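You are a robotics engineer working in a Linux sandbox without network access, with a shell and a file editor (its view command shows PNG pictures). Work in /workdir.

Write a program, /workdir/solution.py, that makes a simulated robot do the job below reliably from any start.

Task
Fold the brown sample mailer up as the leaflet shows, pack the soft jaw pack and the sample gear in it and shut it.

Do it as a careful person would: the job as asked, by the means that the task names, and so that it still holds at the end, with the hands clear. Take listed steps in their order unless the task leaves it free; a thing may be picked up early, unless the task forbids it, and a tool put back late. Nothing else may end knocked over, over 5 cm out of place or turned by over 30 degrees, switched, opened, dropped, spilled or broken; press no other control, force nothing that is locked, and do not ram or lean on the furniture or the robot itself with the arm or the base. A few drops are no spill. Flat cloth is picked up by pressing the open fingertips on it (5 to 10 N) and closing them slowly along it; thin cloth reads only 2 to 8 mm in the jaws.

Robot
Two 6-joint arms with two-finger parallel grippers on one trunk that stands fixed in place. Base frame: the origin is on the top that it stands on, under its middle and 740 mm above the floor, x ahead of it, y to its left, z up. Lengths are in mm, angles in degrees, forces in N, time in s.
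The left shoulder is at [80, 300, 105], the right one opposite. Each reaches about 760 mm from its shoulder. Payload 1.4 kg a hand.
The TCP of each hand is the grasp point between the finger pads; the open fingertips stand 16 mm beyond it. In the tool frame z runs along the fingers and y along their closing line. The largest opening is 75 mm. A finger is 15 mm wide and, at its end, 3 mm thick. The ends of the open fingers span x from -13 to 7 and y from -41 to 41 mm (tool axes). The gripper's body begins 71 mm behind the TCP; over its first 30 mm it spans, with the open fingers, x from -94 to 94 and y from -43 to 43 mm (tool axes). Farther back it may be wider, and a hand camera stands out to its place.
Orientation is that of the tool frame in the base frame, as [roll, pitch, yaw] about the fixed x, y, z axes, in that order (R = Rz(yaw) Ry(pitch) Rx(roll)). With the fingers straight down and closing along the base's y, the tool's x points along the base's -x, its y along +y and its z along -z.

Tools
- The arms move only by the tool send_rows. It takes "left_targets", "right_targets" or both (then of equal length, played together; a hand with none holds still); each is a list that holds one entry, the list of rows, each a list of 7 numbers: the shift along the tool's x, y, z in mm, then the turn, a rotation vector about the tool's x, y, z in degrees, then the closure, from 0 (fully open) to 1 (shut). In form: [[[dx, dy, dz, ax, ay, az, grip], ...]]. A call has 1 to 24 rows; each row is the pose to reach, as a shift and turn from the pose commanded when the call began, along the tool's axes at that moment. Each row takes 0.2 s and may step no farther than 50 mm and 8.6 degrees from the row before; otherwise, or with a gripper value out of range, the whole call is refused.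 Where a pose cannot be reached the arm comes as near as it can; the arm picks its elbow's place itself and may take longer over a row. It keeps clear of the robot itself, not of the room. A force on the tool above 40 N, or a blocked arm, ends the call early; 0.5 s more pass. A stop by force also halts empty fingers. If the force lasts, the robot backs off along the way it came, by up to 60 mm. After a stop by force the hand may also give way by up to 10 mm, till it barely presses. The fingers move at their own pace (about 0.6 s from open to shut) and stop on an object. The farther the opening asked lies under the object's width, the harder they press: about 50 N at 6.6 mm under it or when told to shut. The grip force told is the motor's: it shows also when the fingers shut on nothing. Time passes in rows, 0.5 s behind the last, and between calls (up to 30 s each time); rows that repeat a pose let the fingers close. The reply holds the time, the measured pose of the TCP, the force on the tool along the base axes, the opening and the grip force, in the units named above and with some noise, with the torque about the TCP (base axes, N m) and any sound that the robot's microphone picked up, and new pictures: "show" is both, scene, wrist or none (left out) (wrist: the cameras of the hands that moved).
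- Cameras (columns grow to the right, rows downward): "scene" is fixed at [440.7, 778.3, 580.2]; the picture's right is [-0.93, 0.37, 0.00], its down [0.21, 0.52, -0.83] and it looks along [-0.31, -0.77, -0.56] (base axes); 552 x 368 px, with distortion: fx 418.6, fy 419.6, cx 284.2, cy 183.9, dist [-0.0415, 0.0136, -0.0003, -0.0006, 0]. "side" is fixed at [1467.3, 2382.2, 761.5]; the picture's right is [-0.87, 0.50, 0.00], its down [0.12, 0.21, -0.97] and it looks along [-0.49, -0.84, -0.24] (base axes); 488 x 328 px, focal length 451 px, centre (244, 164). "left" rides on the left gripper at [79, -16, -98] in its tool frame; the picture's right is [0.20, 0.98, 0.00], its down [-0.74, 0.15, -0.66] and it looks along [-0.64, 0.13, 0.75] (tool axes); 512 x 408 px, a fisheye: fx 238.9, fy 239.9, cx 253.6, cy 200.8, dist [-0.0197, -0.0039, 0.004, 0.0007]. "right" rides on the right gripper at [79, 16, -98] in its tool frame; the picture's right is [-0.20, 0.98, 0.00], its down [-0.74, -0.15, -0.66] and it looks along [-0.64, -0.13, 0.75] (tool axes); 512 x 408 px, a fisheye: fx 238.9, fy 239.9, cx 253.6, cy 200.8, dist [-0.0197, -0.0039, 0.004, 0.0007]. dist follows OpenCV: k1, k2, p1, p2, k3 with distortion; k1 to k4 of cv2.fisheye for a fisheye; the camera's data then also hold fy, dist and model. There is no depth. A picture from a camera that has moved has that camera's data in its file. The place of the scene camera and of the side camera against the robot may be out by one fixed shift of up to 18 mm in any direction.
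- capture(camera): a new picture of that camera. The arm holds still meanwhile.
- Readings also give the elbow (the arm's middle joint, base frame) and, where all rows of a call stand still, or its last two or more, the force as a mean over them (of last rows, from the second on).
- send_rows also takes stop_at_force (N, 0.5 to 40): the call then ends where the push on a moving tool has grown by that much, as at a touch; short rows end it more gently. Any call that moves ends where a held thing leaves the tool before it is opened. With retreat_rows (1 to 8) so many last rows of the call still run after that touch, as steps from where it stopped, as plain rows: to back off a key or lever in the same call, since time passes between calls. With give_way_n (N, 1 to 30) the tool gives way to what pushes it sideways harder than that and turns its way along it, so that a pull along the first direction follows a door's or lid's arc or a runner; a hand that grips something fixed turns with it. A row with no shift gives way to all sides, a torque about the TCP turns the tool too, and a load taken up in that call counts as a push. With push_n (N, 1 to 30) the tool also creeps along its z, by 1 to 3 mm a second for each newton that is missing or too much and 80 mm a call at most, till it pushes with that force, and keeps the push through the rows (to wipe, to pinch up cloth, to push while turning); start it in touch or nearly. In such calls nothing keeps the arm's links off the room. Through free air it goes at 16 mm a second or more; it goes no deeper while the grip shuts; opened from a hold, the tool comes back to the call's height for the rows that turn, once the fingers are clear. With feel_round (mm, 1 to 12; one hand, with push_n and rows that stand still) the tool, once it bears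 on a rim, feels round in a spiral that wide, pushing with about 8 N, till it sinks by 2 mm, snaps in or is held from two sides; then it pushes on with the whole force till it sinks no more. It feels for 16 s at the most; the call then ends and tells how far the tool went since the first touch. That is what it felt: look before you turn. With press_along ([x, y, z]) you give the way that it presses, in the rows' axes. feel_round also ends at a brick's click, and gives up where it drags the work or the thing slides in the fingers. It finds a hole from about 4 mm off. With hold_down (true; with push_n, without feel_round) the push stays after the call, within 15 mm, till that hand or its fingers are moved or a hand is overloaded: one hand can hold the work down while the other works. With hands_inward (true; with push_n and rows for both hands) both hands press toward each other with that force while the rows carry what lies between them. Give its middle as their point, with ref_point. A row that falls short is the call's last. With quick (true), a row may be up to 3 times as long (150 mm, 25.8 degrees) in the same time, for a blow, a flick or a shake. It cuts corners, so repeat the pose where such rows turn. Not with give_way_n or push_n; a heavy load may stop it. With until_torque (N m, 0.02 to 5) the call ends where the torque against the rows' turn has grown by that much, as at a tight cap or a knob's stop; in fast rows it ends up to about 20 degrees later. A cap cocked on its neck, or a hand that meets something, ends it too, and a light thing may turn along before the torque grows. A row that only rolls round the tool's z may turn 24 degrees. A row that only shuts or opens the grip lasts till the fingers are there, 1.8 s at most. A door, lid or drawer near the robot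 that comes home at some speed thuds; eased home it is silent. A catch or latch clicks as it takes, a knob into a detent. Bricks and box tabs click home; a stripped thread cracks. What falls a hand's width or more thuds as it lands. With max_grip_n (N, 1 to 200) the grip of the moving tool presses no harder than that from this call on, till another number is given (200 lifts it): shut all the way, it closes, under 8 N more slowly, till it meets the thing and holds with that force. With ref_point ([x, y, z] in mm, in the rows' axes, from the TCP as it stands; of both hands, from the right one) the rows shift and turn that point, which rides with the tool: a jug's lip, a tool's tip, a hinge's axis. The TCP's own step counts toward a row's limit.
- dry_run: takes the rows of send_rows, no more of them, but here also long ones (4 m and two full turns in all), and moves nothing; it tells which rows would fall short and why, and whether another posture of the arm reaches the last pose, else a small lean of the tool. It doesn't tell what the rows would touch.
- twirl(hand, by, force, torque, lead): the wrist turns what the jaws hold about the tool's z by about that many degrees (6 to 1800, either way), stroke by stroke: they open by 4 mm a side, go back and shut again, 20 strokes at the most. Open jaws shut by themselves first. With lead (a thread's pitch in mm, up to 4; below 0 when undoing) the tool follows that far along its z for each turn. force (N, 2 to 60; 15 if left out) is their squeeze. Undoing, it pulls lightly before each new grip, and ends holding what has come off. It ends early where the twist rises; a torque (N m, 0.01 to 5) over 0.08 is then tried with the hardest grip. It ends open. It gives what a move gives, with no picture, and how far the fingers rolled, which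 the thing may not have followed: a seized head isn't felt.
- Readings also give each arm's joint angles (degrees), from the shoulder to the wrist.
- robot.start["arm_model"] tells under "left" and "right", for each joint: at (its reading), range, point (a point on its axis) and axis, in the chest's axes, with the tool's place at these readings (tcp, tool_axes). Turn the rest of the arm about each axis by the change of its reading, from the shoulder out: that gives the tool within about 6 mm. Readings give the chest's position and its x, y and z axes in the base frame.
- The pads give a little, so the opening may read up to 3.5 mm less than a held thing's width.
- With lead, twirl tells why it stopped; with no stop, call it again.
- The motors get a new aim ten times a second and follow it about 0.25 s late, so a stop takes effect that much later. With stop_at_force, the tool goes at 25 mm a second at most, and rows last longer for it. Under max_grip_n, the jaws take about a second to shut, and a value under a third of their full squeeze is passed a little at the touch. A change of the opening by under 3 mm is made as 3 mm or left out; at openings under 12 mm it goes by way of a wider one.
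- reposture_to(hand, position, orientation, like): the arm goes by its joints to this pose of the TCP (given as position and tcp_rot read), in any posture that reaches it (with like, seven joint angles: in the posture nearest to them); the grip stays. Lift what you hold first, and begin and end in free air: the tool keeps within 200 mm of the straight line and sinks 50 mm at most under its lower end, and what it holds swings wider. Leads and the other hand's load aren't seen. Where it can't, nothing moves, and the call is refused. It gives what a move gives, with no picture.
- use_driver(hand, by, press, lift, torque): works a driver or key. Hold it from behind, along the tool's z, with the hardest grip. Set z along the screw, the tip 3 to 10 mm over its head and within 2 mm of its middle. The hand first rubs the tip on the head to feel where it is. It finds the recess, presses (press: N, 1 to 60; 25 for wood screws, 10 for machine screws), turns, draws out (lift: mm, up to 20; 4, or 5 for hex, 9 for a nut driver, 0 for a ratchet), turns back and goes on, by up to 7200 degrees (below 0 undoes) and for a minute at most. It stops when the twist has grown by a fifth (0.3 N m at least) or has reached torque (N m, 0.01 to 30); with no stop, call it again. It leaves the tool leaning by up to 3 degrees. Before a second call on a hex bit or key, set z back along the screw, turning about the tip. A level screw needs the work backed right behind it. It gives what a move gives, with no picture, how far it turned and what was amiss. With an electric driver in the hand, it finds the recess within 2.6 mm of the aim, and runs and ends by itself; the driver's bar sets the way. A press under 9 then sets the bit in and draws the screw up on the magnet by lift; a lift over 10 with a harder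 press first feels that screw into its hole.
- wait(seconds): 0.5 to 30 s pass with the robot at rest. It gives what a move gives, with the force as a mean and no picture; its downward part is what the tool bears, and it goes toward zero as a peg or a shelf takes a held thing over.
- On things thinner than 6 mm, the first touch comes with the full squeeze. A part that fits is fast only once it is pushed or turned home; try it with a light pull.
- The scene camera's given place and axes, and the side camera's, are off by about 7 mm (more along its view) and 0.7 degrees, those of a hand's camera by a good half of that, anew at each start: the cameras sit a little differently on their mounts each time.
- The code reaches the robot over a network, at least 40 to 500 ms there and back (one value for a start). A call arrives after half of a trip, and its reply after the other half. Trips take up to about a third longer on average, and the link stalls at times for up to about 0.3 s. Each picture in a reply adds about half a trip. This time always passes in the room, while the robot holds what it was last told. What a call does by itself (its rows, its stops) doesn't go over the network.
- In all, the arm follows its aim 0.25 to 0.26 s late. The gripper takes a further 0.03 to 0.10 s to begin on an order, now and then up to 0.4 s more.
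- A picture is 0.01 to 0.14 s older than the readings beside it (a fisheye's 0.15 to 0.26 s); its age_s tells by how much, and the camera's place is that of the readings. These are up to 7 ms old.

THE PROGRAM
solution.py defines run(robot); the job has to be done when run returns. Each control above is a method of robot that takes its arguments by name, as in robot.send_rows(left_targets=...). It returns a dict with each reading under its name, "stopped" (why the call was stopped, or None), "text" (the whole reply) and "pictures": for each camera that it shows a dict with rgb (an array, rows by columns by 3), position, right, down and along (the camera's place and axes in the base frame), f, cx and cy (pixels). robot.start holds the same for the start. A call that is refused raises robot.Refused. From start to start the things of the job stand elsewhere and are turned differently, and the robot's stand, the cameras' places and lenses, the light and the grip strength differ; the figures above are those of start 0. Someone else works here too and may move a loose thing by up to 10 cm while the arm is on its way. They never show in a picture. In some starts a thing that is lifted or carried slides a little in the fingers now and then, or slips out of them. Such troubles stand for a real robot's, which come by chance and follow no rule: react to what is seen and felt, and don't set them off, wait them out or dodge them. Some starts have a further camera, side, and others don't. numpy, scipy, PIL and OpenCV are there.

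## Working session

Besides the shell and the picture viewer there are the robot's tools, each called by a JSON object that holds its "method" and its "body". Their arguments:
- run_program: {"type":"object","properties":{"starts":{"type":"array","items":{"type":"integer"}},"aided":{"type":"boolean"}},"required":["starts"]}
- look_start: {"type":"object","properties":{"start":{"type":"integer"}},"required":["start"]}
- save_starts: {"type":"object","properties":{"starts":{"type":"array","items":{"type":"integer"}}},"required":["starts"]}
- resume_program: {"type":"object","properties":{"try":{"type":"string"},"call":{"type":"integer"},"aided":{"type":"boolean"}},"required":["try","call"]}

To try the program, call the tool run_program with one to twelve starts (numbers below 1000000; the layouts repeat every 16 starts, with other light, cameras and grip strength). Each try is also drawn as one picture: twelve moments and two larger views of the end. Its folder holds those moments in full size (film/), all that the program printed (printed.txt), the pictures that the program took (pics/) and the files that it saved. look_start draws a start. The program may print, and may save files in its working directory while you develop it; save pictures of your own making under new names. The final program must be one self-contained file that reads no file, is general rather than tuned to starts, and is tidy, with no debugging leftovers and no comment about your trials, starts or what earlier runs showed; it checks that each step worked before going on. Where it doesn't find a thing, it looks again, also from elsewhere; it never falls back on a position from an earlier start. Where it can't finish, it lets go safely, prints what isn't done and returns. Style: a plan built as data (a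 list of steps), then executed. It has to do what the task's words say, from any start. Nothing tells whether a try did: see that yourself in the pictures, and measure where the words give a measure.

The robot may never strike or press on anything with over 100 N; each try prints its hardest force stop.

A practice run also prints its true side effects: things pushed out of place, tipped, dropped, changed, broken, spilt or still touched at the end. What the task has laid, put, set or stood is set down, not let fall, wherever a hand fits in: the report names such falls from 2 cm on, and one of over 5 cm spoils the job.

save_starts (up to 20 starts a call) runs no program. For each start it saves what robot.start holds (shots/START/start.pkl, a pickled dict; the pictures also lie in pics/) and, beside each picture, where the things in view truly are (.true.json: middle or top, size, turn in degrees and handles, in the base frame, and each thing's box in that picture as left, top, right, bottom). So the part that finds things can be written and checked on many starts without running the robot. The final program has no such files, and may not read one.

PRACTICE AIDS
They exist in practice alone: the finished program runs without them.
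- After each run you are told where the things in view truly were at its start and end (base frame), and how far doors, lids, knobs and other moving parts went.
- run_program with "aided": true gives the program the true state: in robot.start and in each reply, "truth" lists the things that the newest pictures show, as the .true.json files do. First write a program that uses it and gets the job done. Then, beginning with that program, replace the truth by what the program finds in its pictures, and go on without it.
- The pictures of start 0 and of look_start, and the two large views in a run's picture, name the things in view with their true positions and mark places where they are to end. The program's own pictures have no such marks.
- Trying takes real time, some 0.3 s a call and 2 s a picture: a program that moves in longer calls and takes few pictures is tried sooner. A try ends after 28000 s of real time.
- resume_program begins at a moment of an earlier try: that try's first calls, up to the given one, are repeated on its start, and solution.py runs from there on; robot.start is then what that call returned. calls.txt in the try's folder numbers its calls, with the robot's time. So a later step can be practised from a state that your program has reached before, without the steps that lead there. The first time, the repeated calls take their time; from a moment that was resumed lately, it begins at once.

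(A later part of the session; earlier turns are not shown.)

View /workdir/pics/m.png

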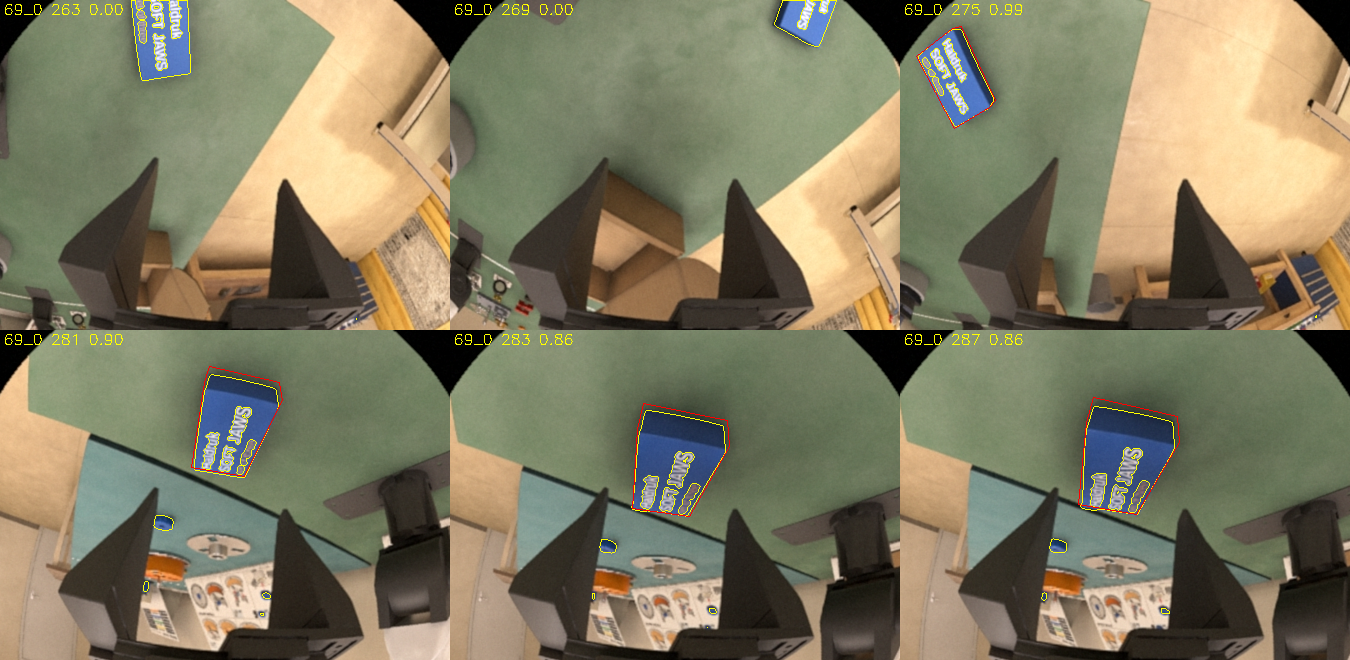

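```bash
cd /workdir && ls && wc -l v2/*.py
```

```text
__pycache__
impatient
pics
runs
shots
solution.py
src
src_v1
start0
tools
v2
  115 v2/belief.py
   56 v2/cam.py
   90 v2/dbg.py
  113 v2/kin.py
   93 v2/model.py
  415 v2/ops.py
  305 v2/ops2.py
   40 v2/p1.py
   86 v2/plan.py
  208 v2/rig.py
   93 v2/room.py
   52 v2/things.py
   21 v2/touch.py
  159 v2/track.py
 1846 total
```

```bash
cd /workdir && cat v2/ops.py
```

```text
# ---------------------------------------------------------------- Steps: getting about and looking

PIVOT, SIDEWAYS, FACING = (285, 35), (260, 100, 90), (285, 0, 180)
WATCH = [((300, 300, 120), 75, 25, 10), ((280, 200, 140), 85, 15, 10), ((400, 230, 130), 105, 30, 10), ((260, 220, 120), 50, 25, 10)]


def spoke(deg):
    return np.array([np.cos(np.radians(deg)), 0, np.sin(np.radians(deg))])


def worker(g):
    """With the front wall towards the robot: the hand on the mailer's side g."""
    return "right" if g > 0 else "left"


def side_part(g, part):
    return f"{'left' if g > 0 else 'right'} {part}"


def go_watch(rig, s, point, yaw, ahead, aside):
    """Turns the open hand inward at a point given for the left hand."""
    g = SIGN[s]
    aim = rig.on_table(hand(np.multiply(point, (1, g, 1)), -g * yaw, ahead, g * aside), 75)
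    if any(apart(rig.aim(s).T, aim.T) > 5) or rig.width[s] < 75:
        rig.travel(s, aim)


def park(rig, *sides):
    for s in sides:
        go_watch(rig, s, *WATCH[0])


def approach(rig, s, aim, **options):
    """Goes to an aim near the card, and makes sure that the mailer is where it was."""
    rig.travel(s, aim, **options)
    if not rig.look(s) and not rig.look(OTHER[s]):
        raise Trouble("the mailer is not where it was")


def hold(rig, s, aim, force):
    rig.travel(s, raised(aim, 25))
    rig.move({s: [raised(aim, 4), aim, pressing(aim, -force * Z)]}, 10)


def let_go(rig, s, z=50):
    aim = Aim(rig.aim(s).T, rig.width[s])
    rig.move({s: [aim, raised(aim, 6), raised(aim, z)]})


def release(rig, s, width=30):
    aim = Aim(rig.aim(s).T, rig.width[s])
    free = aim._replace(width=width)
    rig.move({s: [aim, free, free, free, backed(free, 65)]})


def grip_card(rig, s, around, what):
    """Brings the open fingers round a flap, and shuts them on it."""
    rig.move({s: [around]})
    rig.shut(s)
    if not 1 < rig.opening(s) < 5:
        raise Trouble(f"the {s} hand has no hold of {what}")


def find_mailer(rig):
    """Each hand finds the flat blank and sees it from several sides, which tells the errors of its arm."""
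    rig.belief.put((250, 0, 0), 100, 30)
    for s, g in SIGN.items():
        for watch in WATCH[1:] + WATCH[:1]:
            go_watch(rig, s, *watch)
            view = rig.picture(s)
            rig.belief.see_fingertips(view, rig.opening(s))
            if rig.seek([view], 130, 60) or rig.seek([view], 160, 180):
                break
        else:
            return False
        for x, y, z, *turn in [(285, 170, 90, 80, 15, 0), (335, 150, 70, 115, 20, 15), (255, 160, 70, 55, 10, -15), (315, 150, 60, 90, 25, 0)]:
            go_watch(rig, s, (x, y + 0.6 * g * rig.belief.place()[1], z), *turn)
            view = rig.picture(s)
            rig.study(view)
        rig.belief.see_fingertips(view, rig.opening(s))
        park(rig, s)
    return all([rig.look(s) for s in SIDES])


def locate(rig):
    """Finds the mailer again after it may have been moved."""
    rig.belief.shake(6, 3)
    for watch in WATCH[:1] + WATCH[2:]:
        for s in SIDES:
            go_watch(rig, s, *watch)
        views = [rig.picture(s) for s in SIDES]
        if all([rig.study(view) for view in views]) or rig.seek(views, 40, 15) or rig.seek(views, 130, 45):
            return
    raise Trouble("the mailer is not to be found")


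def fold_angle(rig, name, *sides):
    """The angle of a fold; if it has yet to be seen, these hands look from where they are, and then both from elsewhere."""
    first = sides[0] if sides else "left"
    for s, watch in [(s, None) for s in sides] + [(s, watch) for watch in WATCH for s in (first, OTHER[first])]:
        if name not in rig.belief.unsure():
            break
        if watch:
            park(rig, OTHER[s])
            go_watch(rig, s, *watch)
        rig.look(s)
    if name in rig.belief.unsure():
        raise Trouble(f"the {name} is not to be seen")
    return rig.belief.angles()[name]


def stations(start, goal):
    """The places that the mailer passes on its way: it makes large turns where its flaps have room."""
    turn = wrapped(goal[2] - start[2])
    stops = [start, (*PIVOT, start[2] + turn / 3), (*PIVOT, start[2] + turn), (*goal[:2], start[2] + turn)]
    stops = np.array(stops if abs(turn) > 25 else stops[::3], float)
    return np.vstack([np.linspace(a, b, 2 + int(max(norm((b - a)[:2]) / 15, abs(b - a)[2] / 5)))[1:] for a, b in zip(stops, stops[1:])])


def carry(rig, places):
    """Takes the standing front wall between the fingers, and slides the mailer along these places as far as one grip allows."""
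    M, rest = rig.belief.mailer(), fold_angle(rig, "front")

    def grasp(g, y, ahead, wall=90, width=0):
        return mirrored(Aim(hand((57, y, 1.5) + 36 * spoke(wall), 90, ahead), width), g)

    def around(*grip):
        return grasp(*grip, rest, 40)

    def path(*grip):
        return [Aim(inv(M) @ place_at(*p) @ grasp(*grip).T, 0) for p in places]

    def reach(s, *grip):
        ease = np.minimum.accumulate([20, rig.ease(s, [around(*grip), raised(around(*grip), 45)])] + [
            rig.ease(s, [aim, raised(aim, 45)]) for aim in path(*grip)])[2:]
        return (ease > 6).sum(), ease[max((ease > 6).sum() - 1, 0)]

    (count, _), s, *grip = max((reach(s, g, y, ahead), s, g, y, ahead) for s in SIDES for g in (1, -1) for y, ahead in ((-35, 8), (35, 8), (-45, 20)))
    if not count:
        raise Trouble("the front wall is out of reach")
    rig.note(f"carry {s} {grip} {count}/{len(places)}")  #D
    park(rig, OTHER[s])
    approach(rig, s, raised(around(*grip), 45), max_grip_n=30)
    grip_card(rig, s, around(*grip), "the front wall")
    M = rig.belief.mailer()
    rig.move({s: [grasp(*grip)] + path(*grip)[:count]}, 20, 6.5)
    rig.belief.x[Belief.PLACE] = places[count - 1]
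    rig.belief.shake(4, 2)
    rig.belief.loosen(["front", "back"], 3)
    rig.move({s: [grasp(*grip, 84)] + [around(*grip)] * 3 + [raised(around(*grip), 45)]})
    if not rig.look(s):
        locate(rig)


def bring(rig, goal):
    """Slides the mailer to a place, unless it is near enough."""
    for _ in range(5):
        place = rig.belief.place()
        if norm(place[:2] - goal[:2]) < 22 and abs(wrapped(place[2] - goal[2])) < 7:
            return True
        carry(rig, stations(place, goal))
    raise Trouble("the mailer does not come to its place")


# ---------------------------------------------------------------- Steps: the walls

# edge: a frame on a flap's edge, with x outward. length: from there to the flap's crease. way: which way round the hand is.
Pinch = namedtuple("Pinch", "edge length way ahead", defaults=[0])


def pinch(P, angle, width, down=0, lift=0, inward=0, low=0, out=0):
    """One fingertip is at the flap's edge, the other in its crease."""
    F = P.edge @ pose(p=(out - P.length, 0, CARD)) @ pose(rot(Y, np.degrees((CARD + low) / P.length) - angle))
    aim = pressing(Aim(F @ hand((P.length / 2, 0, P.ahead / 12), 90 * P.way, P.ahead), width), -down * Z, F[:3, 3])
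    return pressing(aim, F[:3, 2] * lift - F[:3, 0] * inward, moved(F, X * P.length))


def pinch_up(rig, s, name, P, angle):
    """Tilts a flat flap up by its edge and its crease until it keeps a bend, so that a finger can get under it."""
    wide, shut = P.length + (0, 1.5, -1)[rig.attempt % 3], P.length - 15
    park(rig, OTHER[s])
    approach(rig, s, raised(pinch(P, 12, 75), 35), max_grip_n=50)
    rig.belief.expect(name, 0.3 * angle, 6)
    rig.move({s: [raised(pinch(P, 0, wide, out=5), 8)]}, 15)
    rig.move({s: [pinch(P, 0, wide, low=1.5, out=5), pinch(P, 0, wide, 0, -2, 0, 1.5, 5), pinch(P, 0, wide, 0, -2, 1.2, 1.5, -6)]}, 4, max_grip_n=11)
    rig.note(f"w{rig.opening(s)} at{(inv(P.edge) @ rig.tips(s))[0, 3] + rig.opening(s) / 2:.1f}")  #D
    P = P._replace(edge=P.edge @ pose(p=(inv(P.edge) @ rig.tips(s))[:3, 3] * (1, 1, 0) + X * wide / 2))
    rig.move({s: [pinch(P, 0, wide, 5, -2, 2, 1), pinch(P, 0, wide, 14, -2, 2, 0.5)] + [pinch(P, 0, shut, 14, -2, 2, 0.5)] * 4})
    rig.note(f"w{rig.opening(s)}")  #D
    rig.move({s: [pinch(P, a, shut, 14, a / 20, 2) for a in (angle / 2, angle)]}, 60, 5, max_grip_n=13)
    rig.wait(4)
    rig.note(f"w{rig.opening(s)}")  #D
    free = pinch(P, angle, 75)
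    rig.move({s: [pinch(P, angle, shut, 8), pressing(free, -3 * Z), free, raised(free, 5), raised(pinch(P, angle - 10, 75), 45)]})
    rig.belief.shake(6, 2)
    return fold_angle(rig, name, s) > 0.22 * angle


def lift_front(rig):
    ways = [(s, Pinch(pose(p=(117.5, y, 0)), 60.5, way)) for s in SIDES for y in (-70, -35, 35, 70) for way in (1, -1)]
    ways.sort(key=lambda way: -rig.ease(way[0], [pinch(way[1], 0, 60), pinch(way[1], 38, 60), raised(pinch(way[1], 12, 60), 35)]))
    s, P = ways[rig.attempt // 3]
    rig.note(f"{s} {P.edge[1, 3]} {P.way}")  #D
    return pinch_up(rig, s, "front", P, 38)


def lift_tuck(rig):
    return pinch_up(rig, "left", "tuck", Pinch(pose(rot(Z, 180), (-283, 45, 0)), 56, -1), 32)


def lift_side(rig, g):
    return pinch_up(rig, worker(g), side_part(g, "inner"), Pinch(pose(rot(Z, 90 * g), (36, 225.7 * g, 0)), 58.5, g, 10), 33)


def raise_front(rig):
    """One hand holds the base, the other bends the front wall far beyond upright, since it springs back."""
    rest, top = fold_angle(rig, "front"), 136 + 2 * rig.attempt

    def push(g, angle, bearing=True):
        p = (57, -50, 1.5) + np.interp(angle, [60, 110], [60, 54]) * spoke(angle) + 1.5 * spoke(angle - 90) - np.interp(angle, [0, 20, 60, 110], [-4, 15, 14, -2]) * Z
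        aim = Aim(hand(p, 90, np.interp(angle, [60, 130], [28, 20])) @ pose(p=(0, 37.5, 0)), 75)
        force = (0.1 + (angle - rest) / 35) * spoke(angle + 90) - np.interp(angle, [40, 90], [4.5, 0]) * X
        return mirrored(pressing(aim, force * bearing, p), g)

    holder = Aim(hand((-45, 62, 3), -90, 34), 75)
    s = max(SIDES, key=lambda s: min(rig.ease(s, [push(-SIGN[s], a) for a in (20, 90, top)]), rig.ease(OTHER[s], [mirrored(holder, -SIGN[s])])))
    g = -SIGN[s]
    park(rig, OTHER[s])
    approach(rig, s, shifted(push(g, rest - 3, False), (15, 0, 50)))
    hold(rig, OTHER[s], mirrored(holder, g), 18)
    rig.belief.expect("front", 78, 6)
    rig.move({s: [shifted(push(g, rest - 3, False), (12, 0, 0))]}, 20)
    rig.move({s: [push(g, rest)] * 4}, 10)
    rig.spy(s, "butt")  #D
    rig.move({s: [push(g, a) for a in np.linspace(rest, 50, 9)]}, 10)
    rig.spy(s, "50")  #D
    rig.move({s: [push(g, a) for a in np.linspace(50, top, 10)]}, 10)
    rig.wait(5)
    back = [push(g, a, False) for a in np.arange(top, 65, -12)]
    rig.move({s: back + [shifted(back[-1], (12, 0, 0)), shifted(back[-1], (12, 0, 45))]}, 20)
    let_go(rig, OTHER[s], 70)
    rig.belief.shake(3, 2)
    rig.belief.loosen(["left front ear", "right front ear"], 3)
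    return fold_angle(rig, "front", OTHER[s], s) > 66


def raise_back(rig):
    """The shut right hand slides in under tuck flap and lid, and bends the back wall far over while the left holds the base."""
    rest, y, top = fold_angle(rig, "back"), -55, 156
    holder = Aim(hand((18, y, 3), -90, 0, -27), 0)

    def push(angle, bearing=True):
        lean = 90 - np.interp(angle, [47, 70, 90, 138], [14, 26, 38, 52])
        aim = touch({"back": angle}, "back", (np.interp(angle, [47, 90], [-111, -106]), y), (-90, 0, lean), 0 if bearing else None)
        return pressing(aim, spoke(-66) * np.interp(angle, [130, top], [0, 26 + 2 * rig.attempt]) * bearing)

    def poke(x, z, slope):
        return Aim(hand((x, y, z), -90, 0, 90 - slope), 0)

    rig.travel("left", raised(holder, 70))
    first = max(rest - 8, 47)
    approach(rig, "right", poke(-300, 50, 45) if rest < 45 else shifted(push(first, False), (-60, 0, 20)))
    hold(rig, "left", holder, 16)
    for name, angle, doubt in [("back", 87, 6), ("lid", -24, 7), ("tuck", 5, 7), ("left back ear", -35, 9), ("right back ear", -35, 9)]:
        rig.belief.expect(name, angle, doubt)
    if rest < 45:
        rig.move({"right": [poke(*p) for p in [(-296, 8, 36), (-288, 3, 36), (-268, 3, 36), (-258, 35, 25), (-238, 70, 16)]]}, 12)
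        rig.move({"right": [poke(-190, 70, 14), poke(-150, 58, 13), poke(-115, 46, 13)]}, 15)
    else:
        rig.move({"right": [push(first, False)]}, 15)
    rig.move({"right": [push(a) for a in (*np.linspace(first, 130, 9), top)]}, 10)
    rig.wait(5)
    rig.spy("right", "squashed")  #D
    back = [push(a, False) for a in np.linspace(top, 72, 6)]
    rig.move({"right": back + [shifted(back[-1], (-60, 0, 20)), poke(-220, 120, 60), poke(-280, 140, 60)]}, 20)
    let_go(rig, "left", 70)
    rig.belief.shake(3, 2)
    park(rig, "right", "left")
    return fold_angle(rig, "back", "left", "right") > 85 - rig.attempt


def fold_ear(rig, g, wall):
    s, name, top = worker(g), side_part(g, wall + " ear"), 135
    upright, rest = rig.belief.angles()[wall], rig.belief.angles()[name]
    start, end = {"front": ((88, 312, -5, -24), (78, 312, 41, -36)), "back": ((-92, 153, -9, 48), (-80, 153, 30, 28))}[wall]

    def push(angle, gap=0):
        x, *turn = np.add(start, np.subtract(end, start) * max(angle, 0) / top)
        angles = {wall: upright + np.interp(angle, [0, 45, 90, top], [0, 7, 3, -4]) * (not gap), f"left {wall} ear": angle}
        return mirrored(touch(angles, f"left {wall} ear", (x, 138), turn, None if gap else rest, gap), g)

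    behind, free = push(rest, 13), push(65, 6)
    rig.travel(s, raised(backed(behind, 30), 55))
    rig.belief.expect(name, 81, 6)
    rig.move({s: [behind]})
    rig.move({s: [push(a) for a in np.linspace(rest, top, 11)]}, 12)
    rig.wait(4)
    rig.move({s: [push(110, 0.1), push(85, 0.1), free, raised(backed(free, 30), 45)]})
    rig.belief.shake(2, 1)
    rig.belief.loosen([wall], 4)
    rig.look(s)


def fold_ears(rig, g):
    """The far hand holds the base while the hand on side g bends both ears in."""
    s, holder = worker(-g), mirrored(Aim(hand((6, -29, 3), 90, 33, 5), 0), g)
    walls = [wall for wall in ("back", "front") if fold_angle(rig, side_part(g, wall + " ear")) < 65]
    park(rig, worker(g))
    approach(rig, s, shifted(holder, (10, -50 * g, 110)))
    hold(rig, s, holder, 16)
    for wall in walls:
        fold_ear(rig, g, wall)
    let_go(rig, s, 40)
    rig.move({s: [shifted(holder, (10, -50 * g, 110))]})
    return all(fold_angle(rig, side_part(g, wall + " ear"), s) > 65 for wall in walls)


def hold_front(rig, g, y, lean):
    """The hand that isn't on side g takes the front wall, sets it at an angle and presses it down."""
    s = worker(-g)

    def grasp(wall, width=0, down=0):
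        aim = Aim(pose(rot(Y, 90 - wall), (57, -y, 1.5)) @ hand((0, 0, 34), 90, 35), width)
        return mirrored(pressing(aim, -down * Z, (57, 10 - y, 0)), g)

    approach(rig, s, backed(grasp(fold_angle(rig, "front"), 30), 60), max_grip_n=40)
    grip_card(rig, s, grasp(rig.belief.angles()["front"], 30), "the front wall")
    rig.move({s: [grasp(lean), grasp(lean, 0, 12)]})
    rig.belief.expect("front", lean, 3)
    rig.belief.shake(3, 1)


def hold_ears(rig, g):
    """The hand that isn't on side g clamps both ears on its own side, so that neither the front nor the back wall can lean out."""
    s = worker(-g)

    def grasp(x, z, width=0, down=0, turn=0):
        T = pose(rot(Y, turn), (-57, 0, 0)) @ hand((x + 57, 96.5, z), 180, 25)
        return mirrored(pressing(Aim(T, width), -down * Z, (x, 84, 0)), -g)

    park(rig, s)
    hold_front(rig, -g, 30, 87)
    approach(rig, s, raised(grasp(-26, 30, 30), 55), max_grip_n=16)
    grip_card(rig, s, grasp(-26, 30, 30), "the back ear")
    turn = 92 - rig.belief.angles()["back"]
    rig.move({s: [grasp(-26, 30, 0, 4, turn / 2)] + [grasp(-26, 30, 0, 10, turn)] * 5}, 4)
    rig.spy(s, "righted")  #D
    rig.move({s: [grasp(-26, 30, 0, 2, turn)] + [grasp(-26, 30, 20, 0, turn)] * 3}, max_grip_n=45)
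    grip_card(rig, s, grasp(-2, 14, 20), "the ears")
    rig.move({s: [grasp(-2, 14, 0, 10)]})
    for name, angle in [("back", 87), (side_part(-g, "front ear"), 89), (side_part(-g, "back ear"), 89)]:
        rig.belief.expect(name, angle, 3)
    release(rig, OTHER[s])
    rig.spy(s, "clamped")  #D


# Rolling a side in: the leading fingertip's y and z, the hand's lean, the opening, and the force along y and z.
ROLL = np.array([(242, 5, 52, 0, 0, 0), (210, 3, 52, 0, 0, 0), (190, 50, 55, 0, 0, 0.3), (150, 86, 55, 45, -0.2, 0), (112, 96, 55, 58, -0.4, -0.2),
                 (85, 95, 52, 60, -0.5, -0.4), (62, 86, 43, 60, -0.4, -0.9), (50, 55, 17, 56, -0.2, -1.5), (72, 30, 0, 30, -0.6, -1.5), (90, 26, 0, 10, -1, -1)])


def row_at(table, u):
    return [np.interp(u, range(len(table)), column) for column in table.T]


def roll_side(rig, g):
    """Lifts the outer wall, rolls the inner wall over the ears, and squeezes and presses the two until the tabs click."""
    s, first = worker(g), rig.belief.angles()[side_part(-g, "outer")] < 80

    def roll(u):
        y, z, lean, width, *force = row_at(ROLL, u)
        T = pose(rot(X, -lean), (np.interp(u, [1, 4, 9], [15, 29, 18]), y, z)) @ hand((0, 0, 0), 180, np.interp(u, [1, 4, 9], [0, 12, 35]))
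        return mirrored(pressing(Aim(T @ pose(p=(0, -width / 2, 0)), width), (0, *force)), g)

    park(rig, s)
    if first:
        hold_ears(rig, g)
    else:
        hold_front(rig, g, 55, 88)
    approach(rig, s, raised(roll(0), 50), max_grip_n=15)
    rig.note(f"walls {rig.belief.angles()['front']:.1f} {rig.belief.angles()['back']:.1f}")  #D
    rig.belief.expect(side_part(g, "outer"), 50, 20)
    rig.move({s: [roll(0)]})
    rig.move({s: [roll(u) for u in np.linspace(0, 5, 21)[1:]]}, 12)
    rig.spy(s, "roll5")  #D
    rig.move({s: [roll(u) for u in np.linspace(5, 9, 17)[1:]]}, 12)
    rig.spy(s, "roll9")  #D
    shut, clicks = Aim(roll(9).T, 0), rig.clicks
    for turn in range(5):
        rig.move({s: [shut] * 5}, max_grip_n=50)
        rig.move({s: [shut] * 3 + [pressing(shifted(shut, (-4, 0, -6 - 1.5 * turn)), -9 * Z)] * 3}, max_grip_n=8)
        rig.spy(s, "pushed")  #D
        if rig.clicks > clicks + 1:
            break
    seated, rolled = rig.clicks > clicks, rig.opening(s) > 7
    release(rig, s, 60)
    if seated:
        for part, angle in [("outer", 90), ("top", 81), ("inner", 99), ("front ear", 90), ("back ear", 90)]:
            rig.belief.expect(side_part(g, part), angle, 1.5)
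        for name in ("front", "back"):
            rig.belief.expect(name, 89, 2)
        hold(rig, s, mirrored(Aim(hand((5, 92, 65), 270, 25), 0), g), 16)
        let_go(rig, s)
    elif rolled:
        rig.belief.expect(side_part(g, "top"), 33, 4)
        rig.belief.expect(side_part(g, "inner"), 70, 10)
    if first:
        for wall in ("front", "back"):
            rig.belief.expect(side_part(-g, wall + " ear"), 82, 4)
        if not seated:
            rig.belief.expect("front", 70, 8)
    release(rig, OTHER[s])
    rig.belief.shake(4, 2)
    park(rig, s)
    return rig.look(s) and seated
```

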